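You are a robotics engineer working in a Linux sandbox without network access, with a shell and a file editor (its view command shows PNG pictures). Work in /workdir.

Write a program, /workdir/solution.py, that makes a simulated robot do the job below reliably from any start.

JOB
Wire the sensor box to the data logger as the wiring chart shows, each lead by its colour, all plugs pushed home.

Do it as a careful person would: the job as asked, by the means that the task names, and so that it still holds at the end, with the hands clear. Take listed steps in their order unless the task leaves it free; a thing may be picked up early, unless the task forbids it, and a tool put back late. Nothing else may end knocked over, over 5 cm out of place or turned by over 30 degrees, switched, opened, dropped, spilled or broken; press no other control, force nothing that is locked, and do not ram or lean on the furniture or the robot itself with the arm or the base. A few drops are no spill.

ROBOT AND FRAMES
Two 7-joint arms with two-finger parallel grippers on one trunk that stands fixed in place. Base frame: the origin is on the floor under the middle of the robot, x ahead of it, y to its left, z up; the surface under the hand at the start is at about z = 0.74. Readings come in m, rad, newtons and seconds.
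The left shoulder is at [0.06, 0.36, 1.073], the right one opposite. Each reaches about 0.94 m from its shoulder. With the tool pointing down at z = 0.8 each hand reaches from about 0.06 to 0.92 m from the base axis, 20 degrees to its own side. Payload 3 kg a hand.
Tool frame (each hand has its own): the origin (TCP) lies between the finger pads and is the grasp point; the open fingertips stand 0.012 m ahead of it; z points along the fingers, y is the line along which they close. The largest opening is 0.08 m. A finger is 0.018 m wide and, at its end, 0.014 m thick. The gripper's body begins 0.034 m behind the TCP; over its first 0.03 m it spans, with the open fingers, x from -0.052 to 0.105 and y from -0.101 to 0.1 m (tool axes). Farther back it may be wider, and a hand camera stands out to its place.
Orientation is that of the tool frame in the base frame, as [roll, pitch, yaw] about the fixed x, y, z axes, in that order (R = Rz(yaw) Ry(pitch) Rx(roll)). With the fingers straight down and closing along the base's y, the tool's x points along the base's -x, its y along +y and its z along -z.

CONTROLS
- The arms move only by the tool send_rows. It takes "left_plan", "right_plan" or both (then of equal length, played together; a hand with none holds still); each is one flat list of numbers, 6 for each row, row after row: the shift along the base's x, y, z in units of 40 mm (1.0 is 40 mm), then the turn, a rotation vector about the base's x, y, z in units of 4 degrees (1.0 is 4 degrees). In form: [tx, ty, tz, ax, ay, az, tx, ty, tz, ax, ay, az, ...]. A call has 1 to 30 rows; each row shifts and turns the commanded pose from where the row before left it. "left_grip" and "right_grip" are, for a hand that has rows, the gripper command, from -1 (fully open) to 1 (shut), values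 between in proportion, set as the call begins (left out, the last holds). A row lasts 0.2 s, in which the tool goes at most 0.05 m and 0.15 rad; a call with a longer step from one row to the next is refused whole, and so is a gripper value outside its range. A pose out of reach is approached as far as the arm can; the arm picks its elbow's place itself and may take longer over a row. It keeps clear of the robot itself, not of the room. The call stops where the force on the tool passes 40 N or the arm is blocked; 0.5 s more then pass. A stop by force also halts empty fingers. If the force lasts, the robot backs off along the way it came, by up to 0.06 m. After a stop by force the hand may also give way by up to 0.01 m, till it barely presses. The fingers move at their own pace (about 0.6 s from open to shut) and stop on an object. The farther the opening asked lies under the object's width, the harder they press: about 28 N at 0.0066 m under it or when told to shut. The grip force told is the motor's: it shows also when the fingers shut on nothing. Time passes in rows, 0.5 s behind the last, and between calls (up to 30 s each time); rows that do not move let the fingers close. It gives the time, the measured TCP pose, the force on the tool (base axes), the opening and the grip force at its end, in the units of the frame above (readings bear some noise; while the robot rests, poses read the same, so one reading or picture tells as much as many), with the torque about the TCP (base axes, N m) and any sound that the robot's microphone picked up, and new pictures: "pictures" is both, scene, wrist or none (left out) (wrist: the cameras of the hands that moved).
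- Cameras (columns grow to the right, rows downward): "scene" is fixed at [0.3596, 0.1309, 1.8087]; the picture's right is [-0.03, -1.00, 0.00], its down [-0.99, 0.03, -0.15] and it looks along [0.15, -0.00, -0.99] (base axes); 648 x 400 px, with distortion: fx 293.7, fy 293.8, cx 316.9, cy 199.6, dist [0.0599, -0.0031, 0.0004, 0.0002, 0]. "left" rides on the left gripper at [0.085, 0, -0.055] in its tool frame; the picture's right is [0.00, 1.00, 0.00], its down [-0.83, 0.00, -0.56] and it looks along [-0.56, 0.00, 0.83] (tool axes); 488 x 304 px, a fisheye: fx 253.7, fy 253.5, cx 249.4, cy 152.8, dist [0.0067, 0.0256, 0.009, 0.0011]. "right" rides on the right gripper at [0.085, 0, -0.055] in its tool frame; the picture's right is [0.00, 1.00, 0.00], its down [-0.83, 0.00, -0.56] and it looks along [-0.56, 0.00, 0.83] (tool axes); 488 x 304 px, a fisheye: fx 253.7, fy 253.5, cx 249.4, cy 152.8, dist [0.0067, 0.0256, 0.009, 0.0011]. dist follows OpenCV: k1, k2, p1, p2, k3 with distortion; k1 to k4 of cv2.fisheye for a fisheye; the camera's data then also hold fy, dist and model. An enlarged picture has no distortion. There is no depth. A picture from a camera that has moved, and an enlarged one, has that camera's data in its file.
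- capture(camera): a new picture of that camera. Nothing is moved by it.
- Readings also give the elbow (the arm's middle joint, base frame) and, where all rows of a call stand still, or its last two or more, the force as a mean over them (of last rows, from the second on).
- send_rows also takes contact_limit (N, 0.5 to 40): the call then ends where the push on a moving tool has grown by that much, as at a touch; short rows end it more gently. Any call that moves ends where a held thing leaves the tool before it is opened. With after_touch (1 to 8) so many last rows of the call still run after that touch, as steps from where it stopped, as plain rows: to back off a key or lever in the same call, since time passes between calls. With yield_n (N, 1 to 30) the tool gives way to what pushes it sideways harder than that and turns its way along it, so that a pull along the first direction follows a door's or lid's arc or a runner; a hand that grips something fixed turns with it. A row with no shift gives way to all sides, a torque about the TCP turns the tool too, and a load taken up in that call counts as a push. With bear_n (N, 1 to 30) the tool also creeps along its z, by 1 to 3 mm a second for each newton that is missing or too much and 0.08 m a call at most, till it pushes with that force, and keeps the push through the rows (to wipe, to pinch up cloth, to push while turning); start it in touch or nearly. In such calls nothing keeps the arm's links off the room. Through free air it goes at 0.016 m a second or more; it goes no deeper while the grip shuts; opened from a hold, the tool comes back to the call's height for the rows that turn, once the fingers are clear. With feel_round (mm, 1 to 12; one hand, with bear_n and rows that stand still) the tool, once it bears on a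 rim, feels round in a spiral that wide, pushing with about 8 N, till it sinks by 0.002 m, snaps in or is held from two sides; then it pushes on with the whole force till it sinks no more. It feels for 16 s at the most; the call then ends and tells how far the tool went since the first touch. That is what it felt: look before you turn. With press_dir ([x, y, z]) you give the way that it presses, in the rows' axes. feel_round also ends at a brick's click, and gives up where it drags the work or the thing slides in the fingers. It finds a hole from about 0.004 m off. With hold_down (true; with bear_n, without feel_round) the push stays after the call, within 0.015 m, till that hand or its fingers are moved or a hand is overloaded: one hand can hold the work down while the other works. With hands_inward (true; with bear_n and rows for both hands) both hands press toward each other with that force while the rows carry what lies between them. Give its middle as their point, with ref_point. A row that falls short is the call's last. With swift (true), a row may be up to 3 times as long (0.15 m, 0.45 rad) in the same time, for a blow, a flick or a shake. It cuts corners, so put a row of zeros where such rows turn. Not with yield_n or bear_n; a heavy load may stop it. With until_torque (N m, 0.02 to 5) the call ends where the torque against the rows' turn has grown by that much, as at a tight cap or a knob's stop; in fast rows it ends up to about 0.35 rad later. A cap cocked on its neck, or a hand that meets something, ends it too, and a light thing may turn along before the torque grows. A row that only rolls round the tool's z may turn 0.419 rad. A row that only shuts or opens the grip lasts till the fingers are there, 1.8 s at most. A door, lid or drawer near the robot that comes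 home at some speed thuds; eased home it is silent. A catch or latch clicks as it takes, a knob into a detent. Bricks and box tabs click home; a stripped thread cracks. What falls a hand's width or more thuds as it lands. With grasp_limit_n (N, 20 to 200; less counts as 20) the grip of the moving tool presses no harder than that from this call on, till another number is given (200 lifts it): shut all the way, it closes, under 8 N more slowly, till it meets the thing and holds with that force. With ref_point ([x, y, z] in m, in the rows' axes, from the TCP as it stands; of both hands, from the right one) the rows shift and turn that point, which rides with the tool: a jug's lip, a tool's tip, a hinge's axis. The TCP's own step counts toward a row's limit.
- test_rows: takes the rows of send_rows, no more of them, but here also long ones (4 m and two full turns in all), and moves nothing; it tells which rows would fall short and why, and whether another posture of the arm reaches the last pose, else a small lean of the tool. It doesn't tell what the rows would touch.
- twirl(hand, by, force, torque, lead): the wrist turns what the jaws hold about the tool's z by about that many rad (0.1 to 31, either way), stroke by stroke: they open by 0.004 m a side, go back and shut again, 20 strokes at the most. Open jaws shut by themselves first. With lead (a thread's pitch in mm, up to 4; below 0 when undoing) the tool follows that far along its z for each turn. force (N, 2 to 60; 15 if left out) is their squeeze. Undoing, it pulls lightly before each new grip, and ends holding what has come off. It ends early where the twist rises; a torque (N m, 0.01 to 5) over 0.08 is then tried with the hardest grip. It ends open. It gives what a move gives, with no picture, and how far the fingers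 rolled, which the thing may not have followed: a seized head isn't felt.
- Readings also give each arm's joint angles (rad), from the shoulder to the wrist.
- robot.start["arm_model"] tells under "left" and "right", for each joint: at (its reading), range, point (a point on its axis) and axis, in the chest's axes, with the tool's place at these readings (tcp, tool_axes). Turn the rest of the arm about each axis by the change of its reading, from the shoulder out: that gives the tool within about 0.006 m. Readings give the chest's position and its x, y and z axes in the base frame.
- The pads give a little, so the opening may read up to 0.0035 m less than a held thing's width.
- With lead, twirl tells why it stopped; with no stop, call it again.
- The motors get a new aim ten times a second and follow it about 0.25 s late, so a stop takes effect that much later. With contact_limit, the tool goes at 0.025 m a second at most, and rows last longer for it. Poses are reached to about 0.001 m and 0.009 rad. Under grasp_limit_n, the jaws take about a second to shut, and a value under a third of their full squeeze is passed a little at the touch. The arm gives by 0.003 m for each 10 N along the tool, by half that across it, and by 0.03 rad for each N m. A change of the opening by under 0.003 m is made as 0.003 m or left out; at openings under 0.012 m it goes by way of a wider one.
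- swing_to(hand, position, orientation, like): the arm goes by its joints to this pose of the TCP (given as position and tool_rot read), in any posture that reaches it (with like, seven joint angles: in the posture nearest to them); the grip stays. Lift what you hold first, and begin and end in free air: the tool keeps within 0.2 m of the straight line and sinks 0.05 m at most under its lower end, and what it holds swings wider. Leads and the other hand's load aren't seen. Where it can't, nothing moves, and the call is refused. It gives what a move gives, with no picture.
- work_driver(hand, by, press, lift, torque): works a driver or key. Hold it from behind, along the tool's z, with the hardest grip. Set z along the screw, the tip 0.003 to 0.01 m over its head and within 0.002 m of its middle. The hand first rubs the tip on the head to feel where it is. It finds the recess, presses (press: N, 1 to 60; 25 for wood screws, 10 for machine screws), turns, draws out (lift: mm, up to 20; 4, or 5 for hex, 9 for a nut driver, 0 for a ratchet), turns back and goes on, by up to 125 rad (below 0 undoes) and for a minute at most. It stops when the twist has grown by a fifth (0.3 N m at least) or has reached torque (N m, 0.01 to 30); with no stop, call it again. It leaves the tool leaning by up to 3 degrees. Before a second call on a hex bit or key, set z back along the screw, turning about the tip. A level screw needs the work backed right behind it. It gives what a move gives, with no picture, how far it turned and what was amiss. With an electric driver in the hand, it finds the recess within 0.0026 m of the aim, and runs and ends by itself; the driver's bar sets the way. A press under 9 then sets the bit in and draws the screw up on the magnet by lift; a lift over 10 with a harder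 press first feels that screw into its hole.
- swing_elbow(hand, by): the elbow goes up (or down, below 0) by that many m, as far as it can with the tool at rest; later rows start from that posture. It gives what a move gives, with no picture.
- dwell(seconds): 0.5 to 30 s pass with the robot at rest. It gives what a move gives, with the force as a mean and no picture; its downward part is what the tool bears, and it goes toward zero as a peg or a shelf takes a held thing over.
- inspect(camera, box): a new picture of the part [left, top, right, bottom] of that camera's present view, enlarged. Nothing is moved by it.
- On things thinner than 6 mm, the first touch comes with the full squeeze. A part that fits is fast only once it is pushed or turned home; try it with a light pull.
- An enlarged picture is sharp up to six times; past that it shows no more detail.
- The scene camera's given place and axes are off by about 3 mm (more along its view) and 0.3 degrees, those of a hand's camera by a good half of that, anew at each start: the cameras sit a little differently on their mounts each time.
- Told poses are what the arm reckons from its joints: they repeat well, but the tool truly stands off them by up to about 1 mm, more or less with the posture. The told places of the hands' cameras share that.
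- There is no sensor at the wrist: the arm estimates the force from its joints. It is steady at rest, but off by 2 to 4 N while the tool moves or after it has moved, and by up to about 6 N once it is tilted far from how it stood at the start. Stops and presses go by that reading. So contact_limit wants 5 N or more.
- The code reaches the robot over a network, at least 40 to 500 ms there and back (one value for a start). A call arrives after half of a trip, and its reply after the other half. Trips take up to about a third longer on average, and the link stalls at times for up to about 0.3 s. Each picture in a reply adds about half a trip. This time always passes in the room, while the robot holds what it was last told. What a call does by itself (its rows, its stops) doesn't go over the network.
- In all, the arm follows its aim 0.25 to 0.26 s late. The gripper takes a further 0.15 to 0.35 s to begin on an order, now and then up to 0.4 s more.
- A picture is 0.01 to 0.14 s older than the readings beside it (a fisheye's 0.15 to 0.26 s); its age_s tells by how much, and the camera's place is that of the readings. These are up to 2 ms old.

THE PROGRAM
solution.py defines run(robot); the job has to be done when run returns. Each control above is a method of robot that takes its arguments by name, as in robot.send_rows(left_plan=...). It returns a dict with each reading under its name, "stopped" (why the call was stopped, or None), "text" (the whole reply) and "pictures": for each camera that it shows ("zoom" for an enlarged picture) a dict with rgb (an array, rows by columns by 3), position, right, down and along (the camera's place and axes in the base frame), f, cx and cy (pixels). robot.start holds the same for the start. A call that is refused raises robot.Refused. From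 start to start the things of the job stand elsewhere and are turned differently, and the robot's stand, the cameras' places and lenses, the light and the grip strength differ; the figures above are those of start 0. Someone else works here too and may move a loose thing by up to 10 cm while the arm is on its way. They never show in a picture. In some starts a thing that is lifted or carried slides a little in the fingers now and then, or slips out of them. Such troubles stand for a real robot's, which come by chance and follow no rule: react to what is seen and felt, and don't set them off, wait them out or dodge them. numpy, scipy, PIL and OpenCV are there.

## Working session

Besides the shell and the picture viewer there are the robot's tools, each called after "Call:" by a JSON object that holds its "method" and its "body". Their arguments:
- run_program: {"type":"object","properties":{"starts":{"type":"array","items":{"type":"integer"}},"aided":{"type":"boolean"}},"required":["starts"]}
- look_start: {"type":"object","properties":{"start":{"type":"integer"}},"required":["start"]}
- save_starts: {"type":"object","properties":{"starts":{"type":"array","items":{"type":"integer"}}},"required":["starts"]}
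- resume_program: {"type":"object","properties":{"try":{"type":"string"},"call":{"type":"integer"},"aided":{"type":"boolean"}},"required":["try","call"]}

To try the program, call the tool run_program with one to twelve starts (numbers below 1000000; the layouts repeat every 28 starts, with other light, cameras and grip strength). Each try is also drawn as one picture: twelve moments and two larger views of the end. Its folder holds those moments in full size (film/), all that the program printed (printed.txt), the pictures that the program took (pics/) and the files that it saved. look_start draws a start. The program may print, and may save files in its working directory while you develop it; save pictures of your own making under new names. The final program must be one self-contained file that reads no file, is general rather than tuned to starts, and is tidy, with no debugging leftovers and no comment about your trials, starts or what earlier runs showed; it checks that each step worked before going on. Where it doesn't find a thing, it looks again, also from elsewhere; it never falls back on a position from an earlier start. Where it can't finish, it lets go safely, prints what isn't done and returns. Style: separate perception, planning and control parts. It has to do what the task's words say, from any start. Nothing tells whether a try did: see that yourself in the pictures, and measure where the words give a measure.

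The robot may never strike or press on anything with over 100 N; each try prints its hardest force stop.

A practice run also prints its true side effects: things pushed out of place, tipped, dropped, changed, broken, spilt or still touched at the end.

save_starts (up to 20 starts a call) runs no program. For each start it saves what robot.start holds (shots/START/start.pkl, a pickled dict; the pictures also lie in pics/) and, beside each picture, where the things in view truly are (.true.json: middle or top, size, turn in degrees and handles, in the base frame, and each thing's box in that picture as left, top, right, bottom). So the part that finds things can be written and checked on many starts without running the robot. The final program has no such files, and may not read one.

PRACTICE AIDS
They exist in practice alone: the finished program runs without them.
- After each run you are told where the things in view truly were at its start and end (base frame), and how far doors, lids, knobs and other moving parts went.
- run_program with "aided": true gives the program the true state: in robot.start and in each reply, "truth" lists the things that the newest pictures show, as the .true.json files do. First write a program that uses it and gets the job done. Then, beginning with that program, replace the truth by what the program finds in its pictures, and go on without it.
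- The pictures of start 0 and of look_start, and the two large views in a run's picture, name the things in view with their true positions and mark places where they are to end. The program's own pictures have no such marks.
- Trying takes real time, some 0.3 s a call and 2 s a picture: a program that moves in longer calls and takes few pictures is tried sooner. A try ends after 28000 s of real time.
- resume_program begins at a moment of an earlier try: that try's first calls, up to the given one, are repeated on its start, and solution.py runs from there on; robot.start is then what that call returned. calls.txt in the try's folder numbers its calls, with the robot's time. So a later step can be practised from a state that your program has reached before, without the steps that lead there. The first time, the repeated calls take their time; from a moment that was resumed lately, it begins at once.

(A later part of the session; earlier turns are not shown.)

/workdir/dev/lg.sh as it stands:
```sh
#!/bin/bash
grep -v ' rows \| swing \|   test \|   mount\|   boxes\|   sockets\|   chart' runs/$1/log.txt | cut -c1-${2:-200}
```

```bash
cd /workdir && ls && wc -l src/*.py && cat src/a_head.py src/b_see.py src/b_see2.py
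```

```text
__pycache__
dev
pics
runs
sheet.py
shots
solution.py
src
src_016
src_021
start0
v
  159 src/a_head.py
  147 src/b_see.py
  138 src/b_see2.py
  147 src/b_see3.py
  325 src/c_plan.py
  260 src/d_act.py
  193 src/e_job.py
   32 src/z_dbg.py
 1401 total
"""Wire the sensor box to the data logger as the wiring chart shows.

Perception finds the boxes, reads the chart and locates the plugs in the hands' pictures.
Planning picks a grasp that clears everything near, and shifts a plug that has none.
Control moves the arms, grips, and pushes each plug home by feel.
"""
import itertools
from collections import Counter
from dataclasses import dataclass, replace

import cv2
import numpy as np
from scipy.optimize import linear_sum_assignment
from scipy.spatial.transform import Rotation

# Sizes of the equipment, in metres.
TABLE = 0.74
BOX_DEPTH, BOX_WIDTH, BOX_HEIGHT = 0.17, 0.235, 0.09
SOCKET_HEIGHT, SOCKET_PITCH, SOCKET_RADIUS = 0.04, 0.043, 0.0038
BODY_HALF, BODY_SIDE = 0.014, 0.007
PIN_TIP, PIN_RADIUS = 0.044, 0.003
SLEEVE_END, SLEEVE_RADIUS = 0.023, 0.0039
CABLE_LENGTH, CABLE_AT_REST = 0.47, 0.454
BAY_HALF = 0.345
CHART_BEHIND, CHART_LEAN = 0.19, np.radians(20)

CAMERA = (0.085, 0.0, -0.055)
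COLOURS = ("red", "yellow", "green", "blue", "white")
UP = np.array([0.0, 0.0, 1.0])
CELL = 0.002


def along(heading):
    """Level unit vector for a heading in degrees, or one for each of an array of them."""
    angle = np.radians(heading)
    return np.stack([np.cos(angle), np.sin(angle), np.zeros_like(angle)], axis=-1)


def wrapped(angle):
    return (angle + 180.0) % 360.0 - 180.0


def grid(origin, down, right, rows, columns):
    """Points of a plane, laid out as the pixels of a picture."""
    return origin + np.multiply.outer(rows, down)[:, None] + np.multiply.outer(columns, right)


def block(place, heading, behind, ahead, half_width, top):
    """The corners of an upright block that stands on the table."""
    foot = np.array([place[0], place[1], 0.0])
    return np.array([foot + x * along(heading) + y * along(heading + 90) + z * UP
                     for x in (-behind, ahead) for y in (-half_width, half_width) for z in (TABLE, top)])


@dataclass(eq=False)
class Plug:
    """A plug: the middle of its body and the way its pin points, in degrees; or arrays of these for many."""
    colour: str
    place: np.ndarray
    heading: float
    pitch: float = 0.0
    score: float = 0.0
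    seen_from: np.ndarray = None
    crossed: bool = False

    @property
    def blocks(self):
        """Two blocks that enclose it: a thin one for its whole length and one for its body."""
        return [block(self.place, self.heading, behind, ahead, half, self.place[2] + half)
                for behind, ahead, half in ((SLEEVE_END, PIN_TIP, PIN_RADIUS), (BODY_HALF, BODY_HALF, BODY_SIDE))]

    def __getitem__(self, index):
        return replace(self, place=self.place[index], heading=self.heading[index])

    def point(self, distance):
        """The point on its axis that far ahead of the body's middle."""
        pitch = np.radians(self.pitch)
        return self.place + distance * (np.cos(pitch) * along(self.heading) + np.sin(pitch) * UP)


@dataclass(eq=False)
class Socket:
    """A socket: the middle of its mouth, the heading into it and the lead that belongs in it."""
    place: np.ndarray
    heading: float
    colour: str = ""
    filled: bool = False

    @property
    def plug(self):
        """Its plug as it sits when it is home."""
        return Plug(self.colour, self.place - BODY_HALF * along(self.heading), self.heading)

    def overhangs(self, plug):
        """Whether its plug and cable would be in the way of a hand that reaches for a plug on the table."""
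        offset = np.abs(plug.place - self.place)
        return (offset[..., 0] < 0.105) & (offset[..., 1] < 0.075)


class Bench:
    """What stands fixed: the two boxes with their rows of sockets, and the table before them."""

    def __init__(self, rows):
        self.rows = rows
        self.sockets = rows[0] + rows[1]
        self.front = np.mean([socket.place for socket in self.sockets], axis=0) - SOCKET_HEIGHT * UP
        self.boxes = [block(row[2].place, row[2].heading, 0, BOX_DEPTH, BOX_WIDTH / 2, TABLE + BOX_HEIGHT)
                      for row in rows]
        self.area = grid(self.front, [1, 0, 0], [0, 1, 0], np.arange(-0.4, 0.2, CELL), np.arange(-0.5, 0.5, CELL))

    @property
    def seated(self):
        return [socket.plug for socket in self.sockets if socket.filled]

    @property
    def empty(self):
        return [socket for socket in self.sockets if not socket.filled]

    def cells(self, points):
        """The row and the column of the area's cell under each point."""
        cells = np.rint((np.asarray(points)[..., :2] - self.area[0, 0, :2]) / CELL).astype(int)
        return tuple(np.moveaxis(np.clip(cells, 0, np.subtract(self.area.shape[:2], 1)), -1, 0))


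@dataclass
class Scene:
    """What lies on the table: loose plugs, and for each cell the height of other things and its bareness."""
    plugs: list
    clutter: np.ndarray
    bare: np.ndarray


@dataclass
class Pose:
    """A pose of a hand, camera behind: the fingers lean by tilt degrees toward the heading."""
    place: np.ndarray
    heading: float = 0.0
    tilt: float = 0.0

    @property
    def turn(self):
        return Rotation.from_euler("ZY", [self.heading, 180.0 - self.tilt], degrees=True)

    def points(self, shape):
        """Points of the tool frame in the base frame; place and heading may be arrays of many poses."""
        x, y, z = Rotation.from_euler("Y", 180.0 - self.tilt, degrees=True).apply(shape).T[:, :, None]
        ahead, left = (along(self.heading + turn)[..., None, :] for turn in (0, 90))
        return self.place[..., None, :] + x * ahead + y * left + z * UP

    def shifted(self, shift):
        return replace(self, place=self.place + shift)

    def at_height(self, height):
        return self.shifted((height - self.place[2]) * UP)

    def toward(self, other, share):
        return Pose(self.place + share * (other.place - self.place),
                    self.heading + share * wrapped(other.heading - self.heading),
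                    self.tilt + share * (other.tilt - self.tilt))


# ---------------------------------------------------------------- perception

# Greenness and warmth of each coloured lead, in log units from those of the mat.
CHROMA = {"red": (-0.59, 1.04), "yellow": (0.24, 1.19), "green": (0.42, -0.17), "blue": (-0.22, -0.77)}
# Lightness, greenness and warmth from log red, green and blue, weighted as they count at an edge.
SHADES = np.array([[0.5, 0.5, 0.5], [-1.5, 3.0, -1.5], [1.0, 0.0, -1.0]], np.float32)
# Edges of a finger's black pad against its grey metal: from, to and toward the metal, in the tool frame of a shut hand.
PAD_EDGES = (((0.0077, 0.0102, -0.0009), (0.0077, 0.0102, 0.0091), (0, 1, 0)),
             ((0.0077, 0.0085, -0.0056), (0.0077, 0.0025, -0.0116), (0, 0.71, -0.71)))


def ramp(value, low, high):
    return np.clip((value - low) / (high - low), 0.0, 1.0)


def blurred(image, sigma):
    return cv2.GaussianBlur(np.asarray(image, np.float32), (0, 0), sigma)


class View:
    """A picture together with the geometry of the camera that took it."""

    def __init__(self, picture):
        self.rgb = picture["rgb"]
        self.eye = np.array(picture["position"], float)
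        self.axes = Rotation.from_matrix([picture["right"], picture["down"], picture["along"]]).as_matrix()
        self.focal = np.array([picture["f"], picture.get("fy") or picture["f"]])
        self.centre = np.array([picture["cx"], picture["cy"]])
        self.fisheye = picture["dist"] if picture.get("model") == "fisheye" else None

    def project(self, points):
        local = (np.asarray(points, float) - self.eye) @ self.axes.T
        if self.fisheye is None:
            return local[..., :2] / np.maximum(local[..., 2:], 1e-4) * self.focal + self.centre
        radius = np.linalg.norm(local[..., :2], axis=-1, keepdims=True) + 1e-12
        angle = np.arctan2(radius, local[..., 2:])
        bent = angle * np.polyval([*self.fisheye[::-1], 1.0], angle ** 2)
        return local[..., :2] / radius * bent * self.focal + self.centre

    def sample(self, image, points, outside=0.0):
        """The image's values where a two-dimensional array of points shows."""
        pixels = self.project(points).astype(np.float32)
        return cv2.remap(image, pixels[..., 0], pixels[..., 1], cv2.INTER_LINEAR,
                         borderMode=cv2.BORDER_CONSTANT, borderValue=(outside,) * 3)


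class Tones(dict):
    """How much each pixel looks like mat, a lead's colour, grey metal or black, from 0 to 1."""

    def __init__(self, view, distance):
        super().__init__()
        self.view = view
        scale = view.focal[0] / distance
        log = np.log(blurred(view.rgb, max(0.6, 0.0003 * scale)) + 4.0)
        green = log[..., 1] - (log[..., 0] + log[..., 2]) / 2
        warm = log[..., 0] - log[..., 2]
        matlike = (green > 0.08) & (green < 0.24) & (np.abs(warm) < 0.4)
        usual = (np.median(green[matlike]), np.median(warm[matlike])) if matlike.mean() > 0.02 else (0.14, -0.04)
        green, warm = green - usual[0], warm - usual[1]
        self["mat"] = ramp(np.hypot(np.minimum(green, green / 2) / 0.07, warm / 0.18), 1.3, 0.7)
        self["mat"] *= ramp(green, 0.22, 0.14)
        light = log.mean(axis=2)
        usual = np.median(light[matlike]) if matlike.mean() > 0.02 else np.median(light)
        small = [cv2.resize(image, None, fx=0.25, fy=0.25, interpolation=cv2.INTER_AREA)
                 for image in (light * self["mat"] + 0.01 * usual, self["mat"] + 0.01)]
        level = blurred(small[0], 0.004 * scale) / blurred(small[1], 0.004 * scale)
        self["light"] = light = light - cv2.resize(level, light.shape[::-1])
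        for colour, (g, w) in CHROMA.items():
            share = (green * g + warm * w) / (g * g + w * w)
            astray = np.abs(green * w - warm * g) / (g * g + w * w)
            self[colour] = ramp(share, 0.15, 0.75) * ramp(astray - 0.3 * share, 0.2, 0.0)
        self["grey"] = ramp(green, -0.02, -0.11) * ramp(np.hypot(green + 0.14, warm - 0.08), 0.4, 0.25)
        self["white"] = self["grey"] * ramp(light, -0.3, 0.4)
        self["black"] = ramp(light, -0.2, -0.7) * ramp(green, 0.05, -0.05)
        for name in self:
            self[name] = self[name].astype(np.float32)

    def at(self, name, points):
        return self.view.sample(self[name], points)


def plug_scores(tones, colour, poses, margin):
    """How well plugs at the poses (x, y, z, heading, pitch) match a picture, by body, pin, sleeve and cable."""
    turns = Rotation.from_euler("ZY", poses[:, 3:] * [1, -1], degrees=True).as_matrix()
    eye = np.einsum("nji,nj->ni", turns, tones.view.eye - poses[:, :3])

    def seen(name, local):
        local = np.broadcast_to(local, (len(poses), *np.shape(local)[-2:]))
        return tones.at(name, poses[:, None, :3] + local @ turns.transpose(0, 2, 1)).mean(axis=1)

    sides = [(x, s * BODY_SIDE, 0, s) for s in (1, -1) for x in np.linspace(-0.01, 0.01, 5)]
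    ends = [(s * BODY_HALF, y, s, 0) for s in (1, -1) for y in (-0.005, -0.004, 0.004, 0.005)]
    outline = np.array(sides + ends)
    normal = np.c_[outline[:, 2:], np.zeros(len(outline))]
    rim = np.tile(np.c_[outline[:, :2], np.zeros(len(outline))], (len(poses), 1, 1))
    facing = np.einsum("nkj,kj->nk", eye[:, None] - rim, normal) > 0
    rim[..., 2] = np.where(facing, -BODY_SIDE, BODY_SIDE) * 0.9
    core = [(x, 0, BODY_SIDE) for x in np.linspace(-0.008, 0.008, 5)]
    body = (2 * seen(colour, rim - margin * normal) + seen(colour, core)) / 3 - seen(colour, rim + margin * normal)
    pin = np.array([(x, 0, 0) for x in np.linspace(0.028, PIN_TIP - 0.003, 5)])
    across = np.array([0, 1.0, 0])
    inner = np.vstack([pin + s * max(PIN_RADIUS - margin, 0) * across for s in (1, -1)])
    outer = np.vstack([pin + s * (PIN_RADIUS + margin) * across for s in (1, -1)])
    sleeve = [(x, y, 0.002) for x in (-0.0185, -0.021) for y in (-0.0015, 0.0015)]
    cable = np.max([seen(colour, [(-0.027, y / 2, 0), (-0.032, y, 0)]) for y in (-0.003, 0, 0.003)], axis=0)
    return 0.55 * body + 0.22 * (seen("grey", inner) - seen("grey", outer)) + 0.15 * seen("black", sleeve) + 0.08 * cable


def climb(score, start, steps, rounds=14):
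    """Pattern search for the highest score near start; steps of zero stay fixed."""
    best, steps = np.array(start, float), np.array(steps, float)
    moves = np.array(list(itertools.product(*[(0, -1, 1) if step else (0,) for step in steps])))
    for _ in range(rounds):
        values = score(best + moves * steps)
        index = int(np.argmax(values))
        best = best + moves[index] * steps
        if index == 0:
            steps = steps / 2
    return best, values[index]


def fit_plug(tones, colour, place, reach, margin):
    """The plug that lies level within reach of a place and matches the picture best."""
    offsets = np.arange(-reach, reach + 1e-6, 0.002)
    poses = np.array([(place[0] + dx, place[1] + dy, place[2], heading, 0.0)
                      for dx in offsets for dy in offsets for heading in range(0, 360, 10)])
    start = poses[np.argmax(plug_scores(tones, colour, poses, 0.0025))]
    pose, score = climb(lambda p: plug_scores(tones, colour, p, margin), start, (0.001, 0.001, 0, 3, 0))
    return Plug(colour, pose[:3], wrapped(pose[3]), 0.0, score, tones.view.eye)


def find_plugs(tones, area):
    """Whatever looks somewhat like a plug on an area of the table."""
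    level = area + BODY_SIDE * UP
    plugs = []
    for colour in COLOURS:
        tone = tones.at(colour, level)
        blobs = blurred(tone, 0.005 / CELL) - blurred(tone, 0.02 / CELL)
        for _ in range(10):
            row, column = np.unravel_index(np.argmax(blobs), blobs.shape)
            if blobs[row, column] < 0.36:
                break
            plugs.append(fit_plug(tones, colour, level[row, column], 0.008, 0.002))
            cv2.circle(blobs, (int(column), int(row)), int(0.02 / CELL), 0.0, -1)
    return plugs


def find_boxes(view):
    """Roughly, the middle of the lower front edge of the sensor box and of the logger."""
    tones = Tones(view, 1.2)
    looks = {"logger": tones["black"], "sensor": tones["grey"] * (1 - tones["black"])}
    xs, ys = np.arange(0.35, 0.95, 0.005), np.arange(-0.6, 0.6, 0.005)
    feet = grid(TABLE * UP, [1, 0, 0], [0, 1, 0], xs, ys)

    def mean_at(image, offsets):
        return np.mean([view.sample(image, feet + offset) for offset in offsets], axis=0)

    span = np.linspace(-1, 1, 7) * (BOX_WIDTH / 2 - 0.008)
    shell = [(x, y, z) for y in span for x, z in ((0, 0.01), (0, 0.025), (0, 0.055), (0.03, BOX_HEIGHT), (0.15, BOX_HEIGHT))]
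    ahead = [(x, y, 0) for y in span for x in (-0.005, -0.012)]
    beside = [(0.003, side * (BOX_WIDTH / 2 + gap), 0) for side in (1, -1) for gap in (0.008, 0.016)]
    scores = {name: mean_at(image, shell) - 0.4 * mean_at(image, ahead) - 0.2 * mean_at(image, beside)
              for name, image in looks.items()}
    logger = feet[np.unravel_index(np.argmax(scores["logger"]), feet.shape[:2])]
    apart = np.abs(feet - logger)
    scores["sensor"] *= (apart[..., 0] < 0.05) & (apart[..., 1] > BOX_WIDTH) & (apart[..., 1] < 1.5 * BOX_WIDTH)
    sensor = feet[np.unravel_index(np.argmax(scores["sensor"]), feet.shape[:2])]
    note_value('boxes', sensor, logger, scores["sensor"].max(), scores["logger"].max())  #DBG
    return (sensor, logger) if min(score.max() for score in scores.values()) > 0.3 else None


def mouth_contrast(view, light, mouths, heading):
    """For each row of mouths, how much lighter their rims are than their insides."""
    angles = np.linspace(0, 2 * np.pi, 16, endpoint=False)
    circle = np.cos(angles)[:, None] * along(heading + 90)[..., None, :] + np.outer(np.sin(angles), UP)

    def ring(radius):
        points = mouths[:, :, None] + radius * np.reshape(circle, (-1, 1, len(angles), 3))
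        return view.sample(light, points.reshape(len(mouths), -1, 3)).reshape(*mouths.shape[:2], -1)

    rise = ring(SOCKET_RADIUS + 0.0005) - ring(SOCKET_RADIUS - 0.0007)
    return np.tanh(2 * rise).mean(axis=2)


def lightness(view, sigma):
    return np.log(blurred(view.rgb.mean(axis=2), sigma) + 4.0)


def find_sockets(view, foot):
    """The five sockets of the box near foot, from left to right, or None."""
    def mouths(rows):
        middles = np.c_[rows[:, :2], np.full(len(rows), TABLE + SOCKET_HEIGHT)]
        return middles[:, None] + np.arange(2, -3, -1)[:, None] * (rows[:, 3:] * along(rows[:, 2] + 90))[:, None]

    def score(rows):
        return mouth_contrast(view, light, mouths(rows), rows[:, 2]).mean(axis=1)

    light = lightness(view, 1.0)
    shifts = np.arange(-0.03, 0.0301, 0.001)
    rows = np.array([(foot[0] + dx, foot[1] + dy, heading, SOCKET_PITCH * size)
                     for dx in shifts for dy in shifts for heading in range(-4, 5, 2) for size in (0.98, 1, 1.02)])
    values = np.concatenate([score(part) for part in np.array_split(rows, 8)])
    light = lightness(view, 0.7)
    row, value = climb(score, rows[np.argmax(values)], (0.0005, 0.0005, 0.5, 0.0003), 30)
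    note_value('sockets', row.round(4), value)  #DBG
    return [Socket(place, row[2]) for place in mouths(row[None])[0]] if value > 0.45 else None


def word_shape(patch):
    """The writing in a patch, cut out and brought to one size, so that words can be compared."""
    ink = np.abs(patch - np.median(patch))
    ink = ramp(ink / (np.percentile(ink, 99) + 1e-6), 0.2, 0.8)
    rows, columns = (np.flatnonzero((ink > 0.6).sum(axis=axis) >= 2) for axis in (1, 0))
    if min(len(rows), len(columns)) < 4:
        return np.zeros(72 * 18)
    cut = ink[rows[0]:rows[-1] + 1, columns[0]:columns[-1] + 1].astype(np.float32)
    shape = blurred(cv2.resize(cut, (72, 18), interpolation=cv2.INTER_AREA), 1.0).ravel()
    shape -= shape.mean()
    return shape / (np.linalg.norm(shape) + 1e-9)


def read_labels(view, sockets):
    """The shape of the label over each socket."""
    grey = view.rgb.mean(axis=2).astype(np.float32)
    rows, columns = np.linspace(0.046, 0.017, 100), np.linspace(-0.49, 0.49, 150) * SOCKET_PITCH
    return np.array([word_shape(view.sample(grey, grid(socket.place, UP, along(socket.heading - 90), rows, columns)))
                     for socket in sockets])


def find_pills(chart):
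    """The coloured fields of the chart's lead column: colour, middle and width, from the top down."""
    log = np.log(blurred(chart, 1.0) + 4.0)
    green, warm = log[..., 1] - (log[..., 0] + log[..., 2]) / 2, log[..., 0] - log[..., 2]
    paper = (log.mean(axis=2) > np.percentile(log.mean(axis=2), 60)) & (np.abs(green) < 0.06)
    green, warm = green - np.median(green[paper]), warm - np.median(warm[paper])
    pills = []
    for colour, (g, w) in CHROMA.items():
        g, w = g + 0.14, w - 0.08
        share, astray = (green * g + warm * w) / (g * g + w * w), np.abs(green * w - warm * g) / (g * g + w * w)
        mask = ((share > 0.5) & (astray < 0.35 * share)).astype(np.uint8)
        mask = cv2.morphologyEx(mask, cv2.MORPH_CLOSE, np.ones((7, 7), np.uint8))
        blobs = [stats for stats in cv2.connectedComponentsWithStats(mask)[2][1:]
                 if 2 < stats[2] / stats[3] < 6 and stats[4] > 0.7 * stats[2] * stats[3]]
        if not blobs:
            return None
        left, top, width, height, _ = max(blobs, key=lambda stats: stats[4])
        pills.append((colour, np.array([left + (width - 1) / 2, top + (height - 1) / 2]), width))
    return sorted(pills, key=lambda pill: pill[1][1])


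def read_chart(view, front, names, numbers):
    """For each colour, which of the labelled sockets of the sensor box and of the logger it joins."""
    slope = np.array([np.sin(CHART_LEAN), 0.0, np.cos(CHART_LEAN)])
    chart = view.sample(view.rgb, grid(front + [CHART_BEHIND, 0, 0], slope, [0, -1, 0],
                                       np.arange(0.42, 0.06, -0.001), np.arange(-0.35, 0.35, 0.001)))
    note_image('chart', chart)  #DBG
    pills = find_pills(chart)
    if pills is None:
        return None
    grey = chart.mean(axis=2).astype(np.float32)
    colours, middles, widths = (list(values) for values in zip(*pills))
    best = (0.0, None)
    for white in range(5):
        rows = [row for row in range(5) if row != white]
        (down, first), error, *_ = np.polyfit(rows, np.c_[middles, widths], 1, full=True)
        if np.sqrt(error[:2].sum()) > 0.25 * down[1]:
            continue

        def words(left, right):
            patches = []
            for row in range(5):
                x, y, width = first + row * down
                u, v = np.meshgrid(x + width * np.linspace(left, right, 200), y + down[1] * np.linspace(-0.38, 0.38, 50))
                patches.append(cv2.remap(grey, u.astype(np.float32), v.astype(np.float32), cv2.INTER_LINEAR))
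            return np.array([word_shape(patch) for patch in patches])

        likeness = [words(-1.8, -0.58) @ names.T, words(0.65, 1.3) @ numbers.T]
        note_value('chart', white, *[np.round(table.astype(float), 2).tolist() for table in likeness])  #DBG
        picks = [linear_sum_assignment(table, maximize=True)[1] for table in likeness]
        weakest = min(np.sort(table[range(5), pick])[1] for table, pick in zip(likeness, picks))
        if weakest > best[0]:
            best = (weakest, dict(zip(colours[:white] + ["white"] + colours[white:], zip(*picks))))
    return best[1] if best[0] > 0.65 else None
```

```bash
cd /workdir && ls runs/023_start25/pics && dev/lg.sh 023_start25 | head -40
```

```text
000_left.json
000_left.png
000_right.json
000_right.png
000_scene.json
000_scene.png
005_left.json
005_left.png
010_zoom.json
010_zoom.png
018_zoom.json
018_zoom.png
024_zoom.json
024_zoom.png
030_zoom.json
030_zoom.png
```

```bash
cd /workdir && cat src/b_see3.py src/c_plan.py
```

```text
def silhouettes(view, blocks):
    """A picture that is 1 where any of the blocks shows."""
    mask = np.zeros(view.rgb.shape[:2], np.float32)
    for corners in blocks:
        cv2.fillConvexPoly(mask, cv2.convexHull(np.rint(view.project(corners)).astype(np.int32)), 1.0)
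    return cv2.dilate(mask, np.ones((7, 7), np.uint8))


def find_clutter(solid):
    """A generous height for each thing on a map of where something stands."""
    mask = cv2.morphologyEx((solid > 0.5).astype(np.uint8), cv2.MORPH_OPEN, np.ones((5, 5), np.uint8))
    _, labels, stats, _ = cv2.connectedComponentsWithStats(mask)
    heights = np.minimum(1.2 * CELL * stats[:, 2:4].max(axis=1), 0.15)
    return np.where(labels > 0, heights[labels], 0.0).astype(np.float32)


def read_scene(views, bench):
    """The scene from a picture of the left half of the table and one of the right half."""
    ahead, left = (bench.area - bench.front)[:, 0, 0], (bench.area - bench.front)[0, :, 1]
    halves = [Tones(view, np.linalg.norm(view.eye - bench.front)) for view in views]
    bare = np.where(left > 0, *(tones.at("mat", bench.area) for tones in halves))
    in_bay = np.abs(left) < BAY_HALF
    on_table = np.cumsum(bare[:, in_bay].mean(axis=1) > 0.3) > 4
    plugs, explained = [], []
    for side, tones in zip((1, -1), halves):
        fixed = silhouettes(tones.view, sum((plug.blocks for plug in bench.seated), bench.boxes))
        for colour in COLOURS:
            tones[colour] *= 1 - fixed
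        found = find_plugs(tones, bench.area[on_table & (ahead < 0.06)][:, np.abs(side * left - 0.18) < 0.2])
        plugs += [plug for plug in found if plug.score > 0.5]
        known = fixed + silhouettes(tones.view, sum((plug.blocks for plug in found if plug.score > 0.62), []))
        leads_and_tape = np.max([tones.at(colour, bench.area) for colour in CHROMA], axis=0) * in_bay
        explained.append(tones.view.sample(known, bench.area) + leads_and_tape)
    plugs.sort(key=lambda plug: -plug.score)
    distinct = [plug for index, plug in enumerate(plugs)
                if all(np.linalg.norm(plug.place - other.place) > 0.012 for other in plugs[:index])]
    return Scene(distinct, find_clutter((1 - bare - np.where(left > 0, *explained)) * on_table[:, None]), bare)


def outline(eye):
    """Points of a plug's outline as seen from eye, and their outward directions, in the plug's own axes."""
    half, rounding = np.array([BODY_HALF, BODY_SIDE, BODY_SIDE]), 0.0027
    marks = []
    for axis, signs in itertools.product(range(3), itertools.product((1, -1), repeat=2)):
        way, corner = np.eye(3)[axis], np.insert(signs, axis, 0)
        if np.count_nonzero(corner * eye > half) == 1:
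            outward = np.cross(way, eye - corner * half)
            outward *= np.sign(outward @ corner) / np.linalg.norm(outward)
            shares = (-0.9, -0.6, -0.3, 0, 0.3, 0.6, 0.9) if axis != 1 or corner[0] > 0 else (-0.95, -0.75, 0.75, 0.95)
            marks += [((corner + share * way) * (half - rounding) + rounding * outward, outward) for share in shares]
    level = np.cross([1.0, 0, 0], eye)
    level /= np.linalg.norm(level)
    high, beyond = np.cross(level, [1.0, 0, 0]), np.cross(level, eye) / np.linalg.norm(eye)
    for angle in np.linspace(0, np.pi, 9):
        outward = np.cos(angle) * level + np.sin(angle) * high
        marks.append(([-BODY_HALF, 0, 0] + SLEEVE_RADIUS * outward, outward))
        outward = np.cos(angle) * level - np.sin(angle) * beyond
        marks.append(([PIN_TIP - PIN_RADIUS, 0, 0] + PIN_RADIUS * outward, outward))
    for outward in (level, -level):
        marks += [([-BODY_HALF - back, 0, 0] + (SLEEVE_RADIUS - back / 8) * outward, outward) for back in (0.003, 0.006)]
        marks += [([x, 0, 0] + PIN_RADIUS * outward, outward) for x in (0.035, 0.038)]
    return np.array(marks).transpose(1, 0, 2)


def fit_outline(view, guess, reach):
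    """The plug whose outline lies best on a picture's edges, near a guess.

    The reach limits the search: ahead, left and up in metres, heading and pitch in degrees.
    """
    axes = Rotation.from_euler("ZY", [guess.heading, -guess.pitch], degrees=True)
    points, outward = outline(axes.inv().apply(view.eye - guess.place))
    scale = view.focal[0] / np.linalg.norm(view.eye - guess.place)
    steps = np.array([0.001, 0.0007, 0.0007, 2.0, 2.0])

    def scorer(margin):
        shades = np.log(blurred(view.rgb, margin * scale / 2) + 8.0) @ SHADES.T

        def score(changes):
            turns = (axes * Rotation.from_euler("ZY", changes[:, 3:] * [1, -1], degrees=True)).as_matrix()
            places = (guess.place + axes.apply(changes[:, :3]))[:, None]
            inside, outside = (view.sample(shades, places + (points + gap * outward) @ turns.transpose(0, 2, 1))
                               for gap in (-margin, margin))
            step = np.linalg.norm(inside - outside, axis=2)
            return (step / (step + 0.3)).mean(axis=1) - 0.004 * np.linalg.norm(changes / steps, axis=1)
        return score

    changes = np.array(list(itertools.product(*[np.arange(-(far // step), far // step + 1) * step
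                                                for far, step in zip(reach, steps)])))
    values = np.concatenate(list(map(scorer(0.0007), np.array_split(changes, len(changes) // 2000 + 1))))
    fine = scorer(max(0.0003, 1.2 / scale))
    change, value = max((climb(fine, start, steps * np.sign(reach) / 2) for start in changes[np.argsort(-values)[:5]]),
                        key=lambda result: result[1])
    return Plug(guess.colour, guess.place + axes.apply(change[:3]), guess.heading + change[3],
                guess.pitch + change[4], value)


def mount_error(view, place, turn, opening):
    """How far a hand's camera sits off its told place, in the tool frame, judged by the edges of the finger pads."""
    shares = np.linspace(0, 1, 8)[:, None]
    edges = [(np.add(start, shares * np.subtract(end, start)), np.tile(outward, (len(shares), 1)))
             for start, end, outward in PAD_EDGES]
    points, outward = (np.vstack(part) for part in zip(*edges))
    points = points + [0, opening / 2, 0]
    points, outward = (np.vstack([part, part * [1, -1, 1]]) for part in (points, outward))
    grey, matrix = blurred(view.rgb.mean(axis=2), 0.6), turn.as_matrix()

    def score(errors):
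        dark, light = (view.sample(grey, place + (points + gap * outward - errors[:, None]) @ matrix.T)
                       for gap in (-0.0005, 0.0005))
        return np.sqrt(np.maximum(light - dark, 0)).mean(axis=1)

    errors = np.array(list(itertools.product(np.arange(-0.009, 0.0091, 0.0007), repeat=3)))
    return climb(score, errors[np.argmax(score(errors))], (0.0004,) * 3, 24)[0]


def find_again(view, plug):
    """A plug on the table, measured from close by, or None if it is gone.

    Where this sight of it disagrees with the earlier one, it lies on something: as high as the two sights cross.
    """
    tones = Tones(view, np.linalg.norm(view.eye - plug.place))
    found = fit_plug(tones, plug.colour, plug.place, 0.012, 0.001)
    beside = grid(found.place - 0.003 * UP, along(found.heading), along(found.heading + 90),
                  np.linspace(-0.014, 0.008, 12), np.outer((1, -1), np.linspace(0.009, 0.015, 4)).ravel())
    found.crossed = max(tones.at(colour, beside).mean() for colour in COLOURS if colour != plug.colour) > 0.1
    note_value('crossed', {c[0]: round(float(tones.at(c, beside).mean()), 2) for c in COLOURS if c != plug.colour})  #DBG
    note_value('again', (found.place - plug.place).round(4), round(wrapped(found.heading - plug.heading), 1), round(float(found.score), 2))  #DBG
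    miss = found.place - plug.place
    if np.linalg.norm(miss) > 0.007:
        first, second = ((seen.seen_from - seen.place) / (seen.seen_from - seen.place)[2] for seen in (plug, found))
        rise = miss @ (first - second) / (np.square(first - second).sum() + 0.05)
        found.place += second * np.clip(rise, 0, TABLE + 2.5 * BODY_SIDE - found.place[2])
        note_value('rise', round(rise, 4))  #DBG
    return found if found.score > 0.45 else None


def find_gaps(view, sockets):
    """How far the plug in each socket of a row stands out, or None where there is no plug."""
    plugs = [fit_outline(view, replace(socket.plug, place=socket.plug.point(-0.005)), (0.011, 0.001, 0, 0, 0))
             for socket in sockets]
    gaps = [(socket.plug.place - plug.place) @ along(socket.heading) if plug.score > 0.47 else None
            for socket, plug in zip(sockets, plugs)]
    note_value('seated', [gap and round(float(gap) * 1e3, 1) for gap in gaps], [round(float(p.score), 2) for p in plugs])  #DBG
    bias = np.clip(np.median([gap for gap in gaps if gap is not None] or 0), -0.002, 0.002)
    return [None if gap is None else gap - bias for gap in gaps]


# ---------------------------------------------------------------- planning

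@dataclass(frozen=True)
class Grip:
    """A way to take a plug: the hand's turn from the plug's heading, its tilt, and what goes with these."""
    turn: float
    tilt: float
    opening: float
    width: float
    gap: float
    cost: float
    behind: float = 0.0005

    def pose(self, plug):
        tilt = np.radians(self.tilt)
        height = self.gap - BODY_SIDE + 0.012 * np.cos(tilt) + 0.009 * abs(np.sin(tilt))
        heading = wrapped(plug.heading + self.turn)
        return Pose(plug.place - (self.behind + 0.012 * np.sin(tilt)) * along(heading) + height * UP, heading, self.tilt)


# Only the square grip can push a plug home. The others, by its sides, corners or ends, only shift it.
SQUARE = Grip(0, 12, 0.021, 0.0135, 0.004, 0.0, 0.002)
GRIPS = [*(Grip(turn, tilt, 0.021, 0.0135, 0.006, abs(tilt) / 150) for turn in (0, 180) for tilt in (12, 0, -12, -26)),
         *(Grip(side * turn, tilt, 0.046, 0.0295, 0.006, cost + abs(tilt) / 150) for side in (1, -1)
           for turn, cost in ((45, 0.65), (55, 0.5), (125, 0.5), (135, 0.65)) for tilt in (12, 0, 24, -12, -26)),
         *(Grip(side * 90, tilt, 0.037, 0.027, 0.009, 0.2 + abs(tilt) / 150)
           for side in (1, -1) for tilt in (12, 20, 28, -26, -38))]
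# A move that costs more than this is made only when there is no other.
AWKWARD = 3.0


@dataclass
class Move:
    """Take a plug and carry it along a path: to a socket if there is one, else to a better place."""
    hand: str
    plug: Plug
    grip: Grip
    path: list
    socket: Socket = None
    cost: float = 0.0
    purpose: tuple = ()

    @property
    def kind(self):
        return self.plug.colour, self.hand, self.grip


def cheapest_of(moves):
    return min(filter(None, moves), key=lambda move: move.cost, default=None)


def hand_shape(opening):
    """Points on the underside of a hand, in its tool frame: fingers, palm, camera, casing and wrist."""
    fingers = [(x, side * (opening / 2 + share * thickness), z) for side in (1, -1) for share in (0, 0.5, 1)
               for x in (-0.009, 0, 0.009) for z, thickness in ((0.012, 0.0145), (-0.003, 0.0145), (-0.02, 0.027))]
    palm = [(x, y, z) for y in np.linspace(-0.101, 0.101, 17)
            for x, z in ((-0.03, -0.046), (-0.013, -0.035), (0, -0.035), (0.013, -0.035), (0.03, -0.046))]
    camera = itertools.product(np.linspace(0.074, 0.112, 4), np.linspace(-0.02, 0.02, 4), [-0.048])
    casing = itertools.product((-0.052, -0.04), (-0.016, 0, 0.016), (-0.043, -0.06, -0.082))
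    wrist = [radius * along(angle) + depth * UP for angle in range(0, 360, 15)
             for radius, depth in ((0.05, -0.09), (0.1, -0.155), (0.14, -0.2))]
    return np.array([*fingers, *palm, *camera, *casing, *wrist])


def strain(shoulder, pose):
    """How near the arm at a shoulder comes to its limits at a pose; from about 1 on it may not get there."""
    wrist = pose.place - 0.207 * np.sin(np.radians(pose.tilt)) * along(pose.heading)
    x, y, _ = (wrist - shoulder).T
    reach, apart = np.hypot(x, y), np.hypot(x, y + 2 * shoulder[1])
    roll = wrapped(np.sign(shoulder[1]) * (pose.heading - np.degrees(np.arctan2(y, x))) + 45) - 45
    excess = ((0.38 - reach) / 0.12, (reach - 0.68) / 0.11, (0.3 - apart) / 0.1, (roll - 70) / 42, (-roll - 150) / 50)
    return np.square(np.maximum(excess, 0)).sum(axis=0)


def between(poses, count=6):
    return [start.toward(end, share) for start, end in zip(poses, poses[1:]) for share in np.linspace(0, 1, count)]


def carried(plug, old, new):
    """A plug that a hand holds at the old pose, as it stands at the new one."""
    turn = new.turn * old.turn.inv()
    x, y, z = turn.apply(plug.point(1.0) - plug.place)
    return replace(plug, place=new.place + turn.apply(plug.place - old.place),
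                   heading=np.degrees(np.arctan2(y, x)), pitch=np.degrees(np.arcsin(z)))


def dragged(plug, point):
    """Where a loose plug ends when the far end of its cable is taken to a point."""
    tail = plug.point(-SLEEVE_END)
    pull = (point - tail) * [1, 1, 0]
    excess = np.linalg.norm(pull) - CABLE_LENGTH
    if excess <= 0:
        return plug
    away = np.degrees(np.arctan2(-pull[1], -pull[0]))
    heading = plug.heading + min(excess / 0.06, 1) * wrapped(away - plug.heading)
    return replace(plug, place=tail - excess * along(away) + SLEEVE_END * along(heading), heading=heading)


def resting_heading(chords, spans, length):
    """The heading that a plug takes when its springy cable bows away from the boxes over a chord."""
    return chords - np.sign(chords) * 115 * np.sqrt(np.maximum(1 - spans / length, 0))


def facing(foot):
    """From here the hand's camera sees the front of the box whose lower front edge has its middle at foot."""
    return Pose(foot + [-0.07, 0, 0.17], 0, 12)


def viewpoint(pose, plug, front):
    """Over a grip's pose, and far enough back for the camera to see the plug past the boxes' top edge."""
    pose = pose.shifted(0.065 * UP)
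    ahead, _, up = pose.points([CAMERA])[0] - plug.place
    room = max(front[0] - plug.place[0] - 0.012, 0) * up / BOX_HEIGHT
    return pose.shifted([min(0, room - ahead), 0, 0])


def inspection_pose(socket):
    """From here the hand's camera sees the held pin against the mat."""
    return Pose(socket.place - 0.16 * along(socket.heading) + 0.03 * UP, socket.heading, 0.0)


def flush_pose(now, held, socket):
    """The pose at which a plug held at the pose now is home, or None if the hand would meet the box first."""
    flush = Pose(now.place, now.heading + socket.heading - held.heading, now.tilt - held.pitch)
    flush = flush.shifted(socket.place - carried(held, now, flush).point(BODY_HALF))
    hand = flush.points(hand_shape(SQUARE.opening))
    inside = ((hand - socket.place) @ along(socket.heading) > -0.002) & (hand[:, 2] < TABLE + BOX_HEIGHT + 0.001)
    return None if inside.any() else flush


class Planner:
    """Chooses the next move for a scene."""

    def __init__(self, bench, scene, shoulders, failures):
        self.bench, self.scene, self.shoulders, self.failures = bench, scene, shoulders, failures
        self.shapes = {opening: hand_shape(opening) for opening in {grip.opening for grip in GRIPS}}
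        fixed = np.zeros_like(scene.clutter)
        for corners in bench.boxes:
            self.raise_block(fixed, corners)
        self.standing = np.maximum(self.widened(fixed, 0.004), self.widened(scene.clutter, 0.008))
        self.reliefs = {plug: self.relief_without(plug) for plug in scene.plugs}

    @staticmethod
    def widened(heights, margin):
        size = 2 * round(margin / CELL) + 1
        return cv2.dilate(heights, cv2.getStructuringElement(cv2.MORPH_ELLIPSE, (size, size)))

    def raise_block(self, heights, corners):
        hull = cv2.convexHull(np.array(self.bench.cells(corners)[::-1], np.int32).T)
        cv2.fillConvexPoly(heights, hull, float(corners[:, 2].max() - TABLE))

    def relief_without(self, plug):
        """The height over the table of everything but this plug."""
        heights = np.zeros_like(self.standing)
        for other in self.scene.plugs + self.bench.seated:
            for corners in other.blocks if other is not plug else ():
                self.raise_block(heights, corners)
        return np.maximum(self.standing, heights)

    def above(self, plug, points):
        """Whether points keep clear of everything but this plug."""
        return (points[..., 2] > TABLE + 0.001 + self.reliefs[plug][self.bench.cells(points)]).all(axis=-1)

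    def fits(self, plug, grip, place):
        """Whether the open hand has room for a grip on a plug when that lies as place does."""
        return self.above(plug, grip.pose(place).points(self.shapes[grip.opening]))

    def effort(self, plug, hand, grip, poses):
        """The cost of taking a plug with this hand and grip and of going through the poses."""
        shoulder = self.shoulders[hand]
        crossing = max(0.0, -np.sign(shoulder[1]) * plug.place[1])
        return (max(strain(shoulder, pose) for pose in poses) + 0.3 * crossing + grip.cost
                + self.failures[plug.colour, hand, grip])

    def picks(self, plug, place=None):
        """The ways to pick up a plug, where it is or at another place, as cost, hand and grip, best first."""
        place = place or plug
        picks = [(self.effort(plug, hand, grip, [grip.pose(place)]), hand, grip)
                 for grip in GRIPS if self.fits(plug, grip, place) for hand in self.shoulders]
        return sorted((pick for pick in picks if pick[0] < 2.0), key=lambda pick: pick[0])

    def route(self, plug, grip, stations, lowest):
        """The lowest clear path that lifts a plug and takes it over the stations, or None."""
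        start = grip.pose(plug)
        held = start.turn.inv().apply([plug.point(x) - BODY_SIDE * UP - start.place for x in (-0.02, 0, 0.02, 0.044)])
        shape = np.vstack([self.shapes[grip.opening], held])
        step = stations[0].place - start.place
        for height in (lowest, lowest + 0.03, 0.88, 0.92):
            for corner in ([], [start.shifted(step * [1, 0, 0])], [start.shifted(step)]):
                path = [pose.at_height(height) for pose in (start, *corner, *stations)]
                if all(self.above(plug, pose.points(shape)) for pose in between(path, 12)):
                    return path + [stations[-1]]
        return None

    def insertion(self, plug, socket):
        """The move that takes a plug straight to its socket, or None."""
        path = self.fits(plug, SQUARE, plug) and self.route(plug, SQUARE, [inspection_pose(socket)], 0.81)
        if not path:
            return None
        poses = between([SQUARE.pose(plug), *path]) + [SQUARE.pose(socket.plug)]
        return cheapest_of(Move(hand, plug, SQUARE, path, socket, self.effort(plug, hand, SQUARE, poses))
                           for hand in self.shoulders)

    def places(self, plug, socket, partner):
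        """The places where a plug would stay put and the square grip has room, and their costs."""
        depths, lefts, headings = np.mgrid[0.07:0.26:0.01, -0.3:0.301:0.01, -110:111:10].reshape(3, -1)
        places = Plug(plug.colour, self.bench.front + np.c_[-depths, lefts, np.full(len(lefts), BODY_SIDE)], headings)

        def footprint(xs, ys):
            return np.stack([places.point(x) + y * along(places.heading + 90) for x in xs for y in ys], axis=1)

        body = footprint(np.arange(-0.018, PIN_TIP, 0.006), (-0.006, 0, 0.006))
        fingers = footprint((-0.012, -0.004, 0.004), (-0.022, -0.017, -0.012, 0.012, 0.017, 0.022))
        cable = places.point(-SLEEVE_END) - partner.point(-SLEEVE_END)
        spans, chords = np.hypot(cable[:, 0], cable[:, 1]), np.degrees(np.arctan2(cable[:, 1], cable[:, 0]))
        loose = partner.place[2] < TABLE + SOCKET_HEIGHT - BODY_SIDE
        length = CABLE_AT_REST if loose else CABLE_AT_REST - 0.03
        span = np.linalg.norm(plug.point(-SLEEVE_END) - partner.point(-SLEEVE_END))
        distances, turns = np.linalg.norm(places.place - plug.place, axis=1), np.abs(wrapped(headings - plug.heading))
        costs = (2 * distances + turns / 400 + np.any([other.overhangs(places) for other in self.bench.sockets], axis=0)
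                 + sum(weight * (1 - self.scene.bare[self.bench.cells(points)]).mean(axis=1)
                       for weight, points in ((2, body), (1, fingers)))
                 + np.abs(wrapped(headings - resting_heading(chords, spans, length))) / 80
                 + 6 * np.maximum(min(span, length) - spans, 0) + 6 * np.maximum(spans - CABLE_LENGTH, 0))
        for turn in (-15, 15):
            poses = SQUARE.pose(replace(places, heading=headings + turn)), SQUARE.pose(socket.plug)
            costs += np.min([np.maximum(*(strain(shoulder, pose) for pose in poses))
                             for shoulder in self.shoulders.values()], axis=0) / 2
        usable = ((distances > 0.02) | (turns > 30)) & (loose | (spans < length)) & self.above(plug, body)
        best = np.flatnonzero(usable)[np.argsort(costs[usable])][:4000]
        for turn in (0, -20, 20):
            rough = places[best]
            best = best[self.fits(plug, SQUARE, replace(rough, place=rough.place + [0.004, 0, 0], heading=rough.heading + turn))]
        return places[best], costs[best]

    def shift(self, plug, socket, partner, detours=((),), picks=None):
        """The move that lays a plug where the square grip has room, by way of one of the detours, or None."""
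        picks, moves = picks or self.picks(plug)[:8], []
        places, costs = self.places(plug, socket, partner) if picks else (None, None)
        for _, hand, grip in picks:
            totals = np.where(self.fits(plug, grip, places), costs + strain(self.shoulders[hand], grip.pose(places)), np.inf)
            for index, (rank, detour) in itertools.product(np.argsort(totals)[:2], enumerate(detours)):
                stations = [replace(plug, place=point + SLEEVE_END * along(plug.heading)) for point in detour]
                path = totals[index] < np.inf and self.route(plug, grip, list(map(grip.pose, [*stations, places[index]])), 0.79)
                if path:
                    effort = self.effort(plug, hand, grip, between([grip.pose(plug), *path]))
                    moves.append(Move(hand, plug, grip, path, None, effort + costs[index] + 0.1 * rank,
                                      (socket, partner, detours)))
        return cheapest_of(moves)

    def swung(self, move):
        """The shift to make instead when a plug, taken by its corners, has swung into line with the hand; or None."""
        grip = replace(move.grip, turn=180 * (abs(move.grip.turn) > 90), opening=SQUARE.opening)
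        plug = replace(move.plug, heading=wrapped(move.plug.heading + move.grip.turn - grip.turn))
        self.reliefs[plug] = self.reliefs[move.plug]
        return self.shift(plug, *move.purpose, picks=[(0.0, move.hand, grip)])

    def tug(self, plug, socket, stuck):
        """The move that draws a stuck plug into the open by the plug at its cable's other end, or None."""
        tail = stuck.point(-SLEEVE_END)
        side = np.sign(plug.place[1] - stuck.place[1])
        points = [tail + (CABLE_LENGTH + pull) * along(side * angle)
                  for pull in (0.03, 0.06, 0.09) for angle in (115, 105, 125, 95, 135)]
        useful = (point for point in points if point[0] > 0.27 and self.picks(stuck, dragged(stuck, point)))
        detours = [[point] for point in itertools.islice(useful, 4)] or [[points[-5]]]
        return self.shift(plug, socket, dragged(stuck, detours[0][0]), detours)

    def ends(self, colour):
        """For each loose plug of a lead: the plug, its socket and the plug at the cable's other end."""
        plugs = sorted((plug for plug in self.scene.plugs if plug.colour == colour), key=lambda plug: -plug.place[1])
        sockets = [socket for socket in self.bench.sockets if socket.colour == colour]
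        if len(plugs) == 1:
            own, other = sorted(sockets, key=lambda socket: (socket.filled, abs(socket.place[1] - plugs[0].place[1])))
            return [(plugs[0], own, other.plug)]
        return list(zip(plugs, sockets, plugs[::-1]))

    def clear(self, plug):
        """The move that gets a plug into the open, by itself or by its cable's other end, or None."""
        ends = sorted(self.ends(plug.colour), key=lambda end: end[0] is not plug)
        move = self.shift(*ends[0])
        if (move is None or move.cost > AWKWARD) and len(ends) == 2:
            return cheapest_of([move, self.tug(*ends[1][:2], plug)])
        return move

    def seat(self, plug, socket):
        """The move that seats a plug, or one that has to come before; None if there is neither."""
        direct = self.insertion(plug, socket)
        if direct is None or direct.cost > 1.1:
            move = cheapest_of([direct and replace(direct, cost=direct.cost + 0.5), self.clear(plug)])
            if move is None or move.socket is None:
                return move
        under = [other for other in self.scene.plugs if other is not plug and socket.overhangs(other)]
        if under:
            return cheapest_of([*map(self.clear, under), replace(direct, cost=direct.cost + 2 * AWKWARD)])
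        return direct

    def move_for(self, colour):
        """The next move for one lead, or None. Ends that are stuck or close to the boxes are cleared first."""
        ends = self.ends(colour)
        stuck = [plug for plug, _, _ in ends if not self.picks(plug)]
        cramped = [plug for plug, socket, _ in ends if plug not in stuck
                   and self.bench.front[0] - plug.place[0] < 0.12 and not self.insertion(plug, socket)]
        for plugs in (stuck, cramped):
            move = cheapest_of(map(self.clear, plugs))
            if move and move.cost < AWKWARD:
                return move
        moves = [self.seat(plug, socket) for plug, socket, _ in ends if plug not in stuck]
        move = cheapest_of(move for move in moves if move and move.socket and move.cost < 1.1) or cheapest_of(moves)
        return replace(move, cost=move.cost + AWKWARD) if move and stuck + cramped else move

    def next_move(self, current):
        """The current lead comes first, then a begun one, then the one nearest to the boxes."""
        def rank(colour):
            begun = any(socket.filled and socket.colour == colour for socket in self.bench.sockets)
            nearest = max((plug.place[0] for plug in self.scene.plugs if plug.colour == colour), default=0)
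            return colour != current, not begun, -nearest

        moves = []
        for move in filter(None, map(self.move_for, sorted(COLOURS, key=rank))):
            if move.cost < AWKWARD:
                return move
            moves.append(move)
        return cheapest_of(moves)
```

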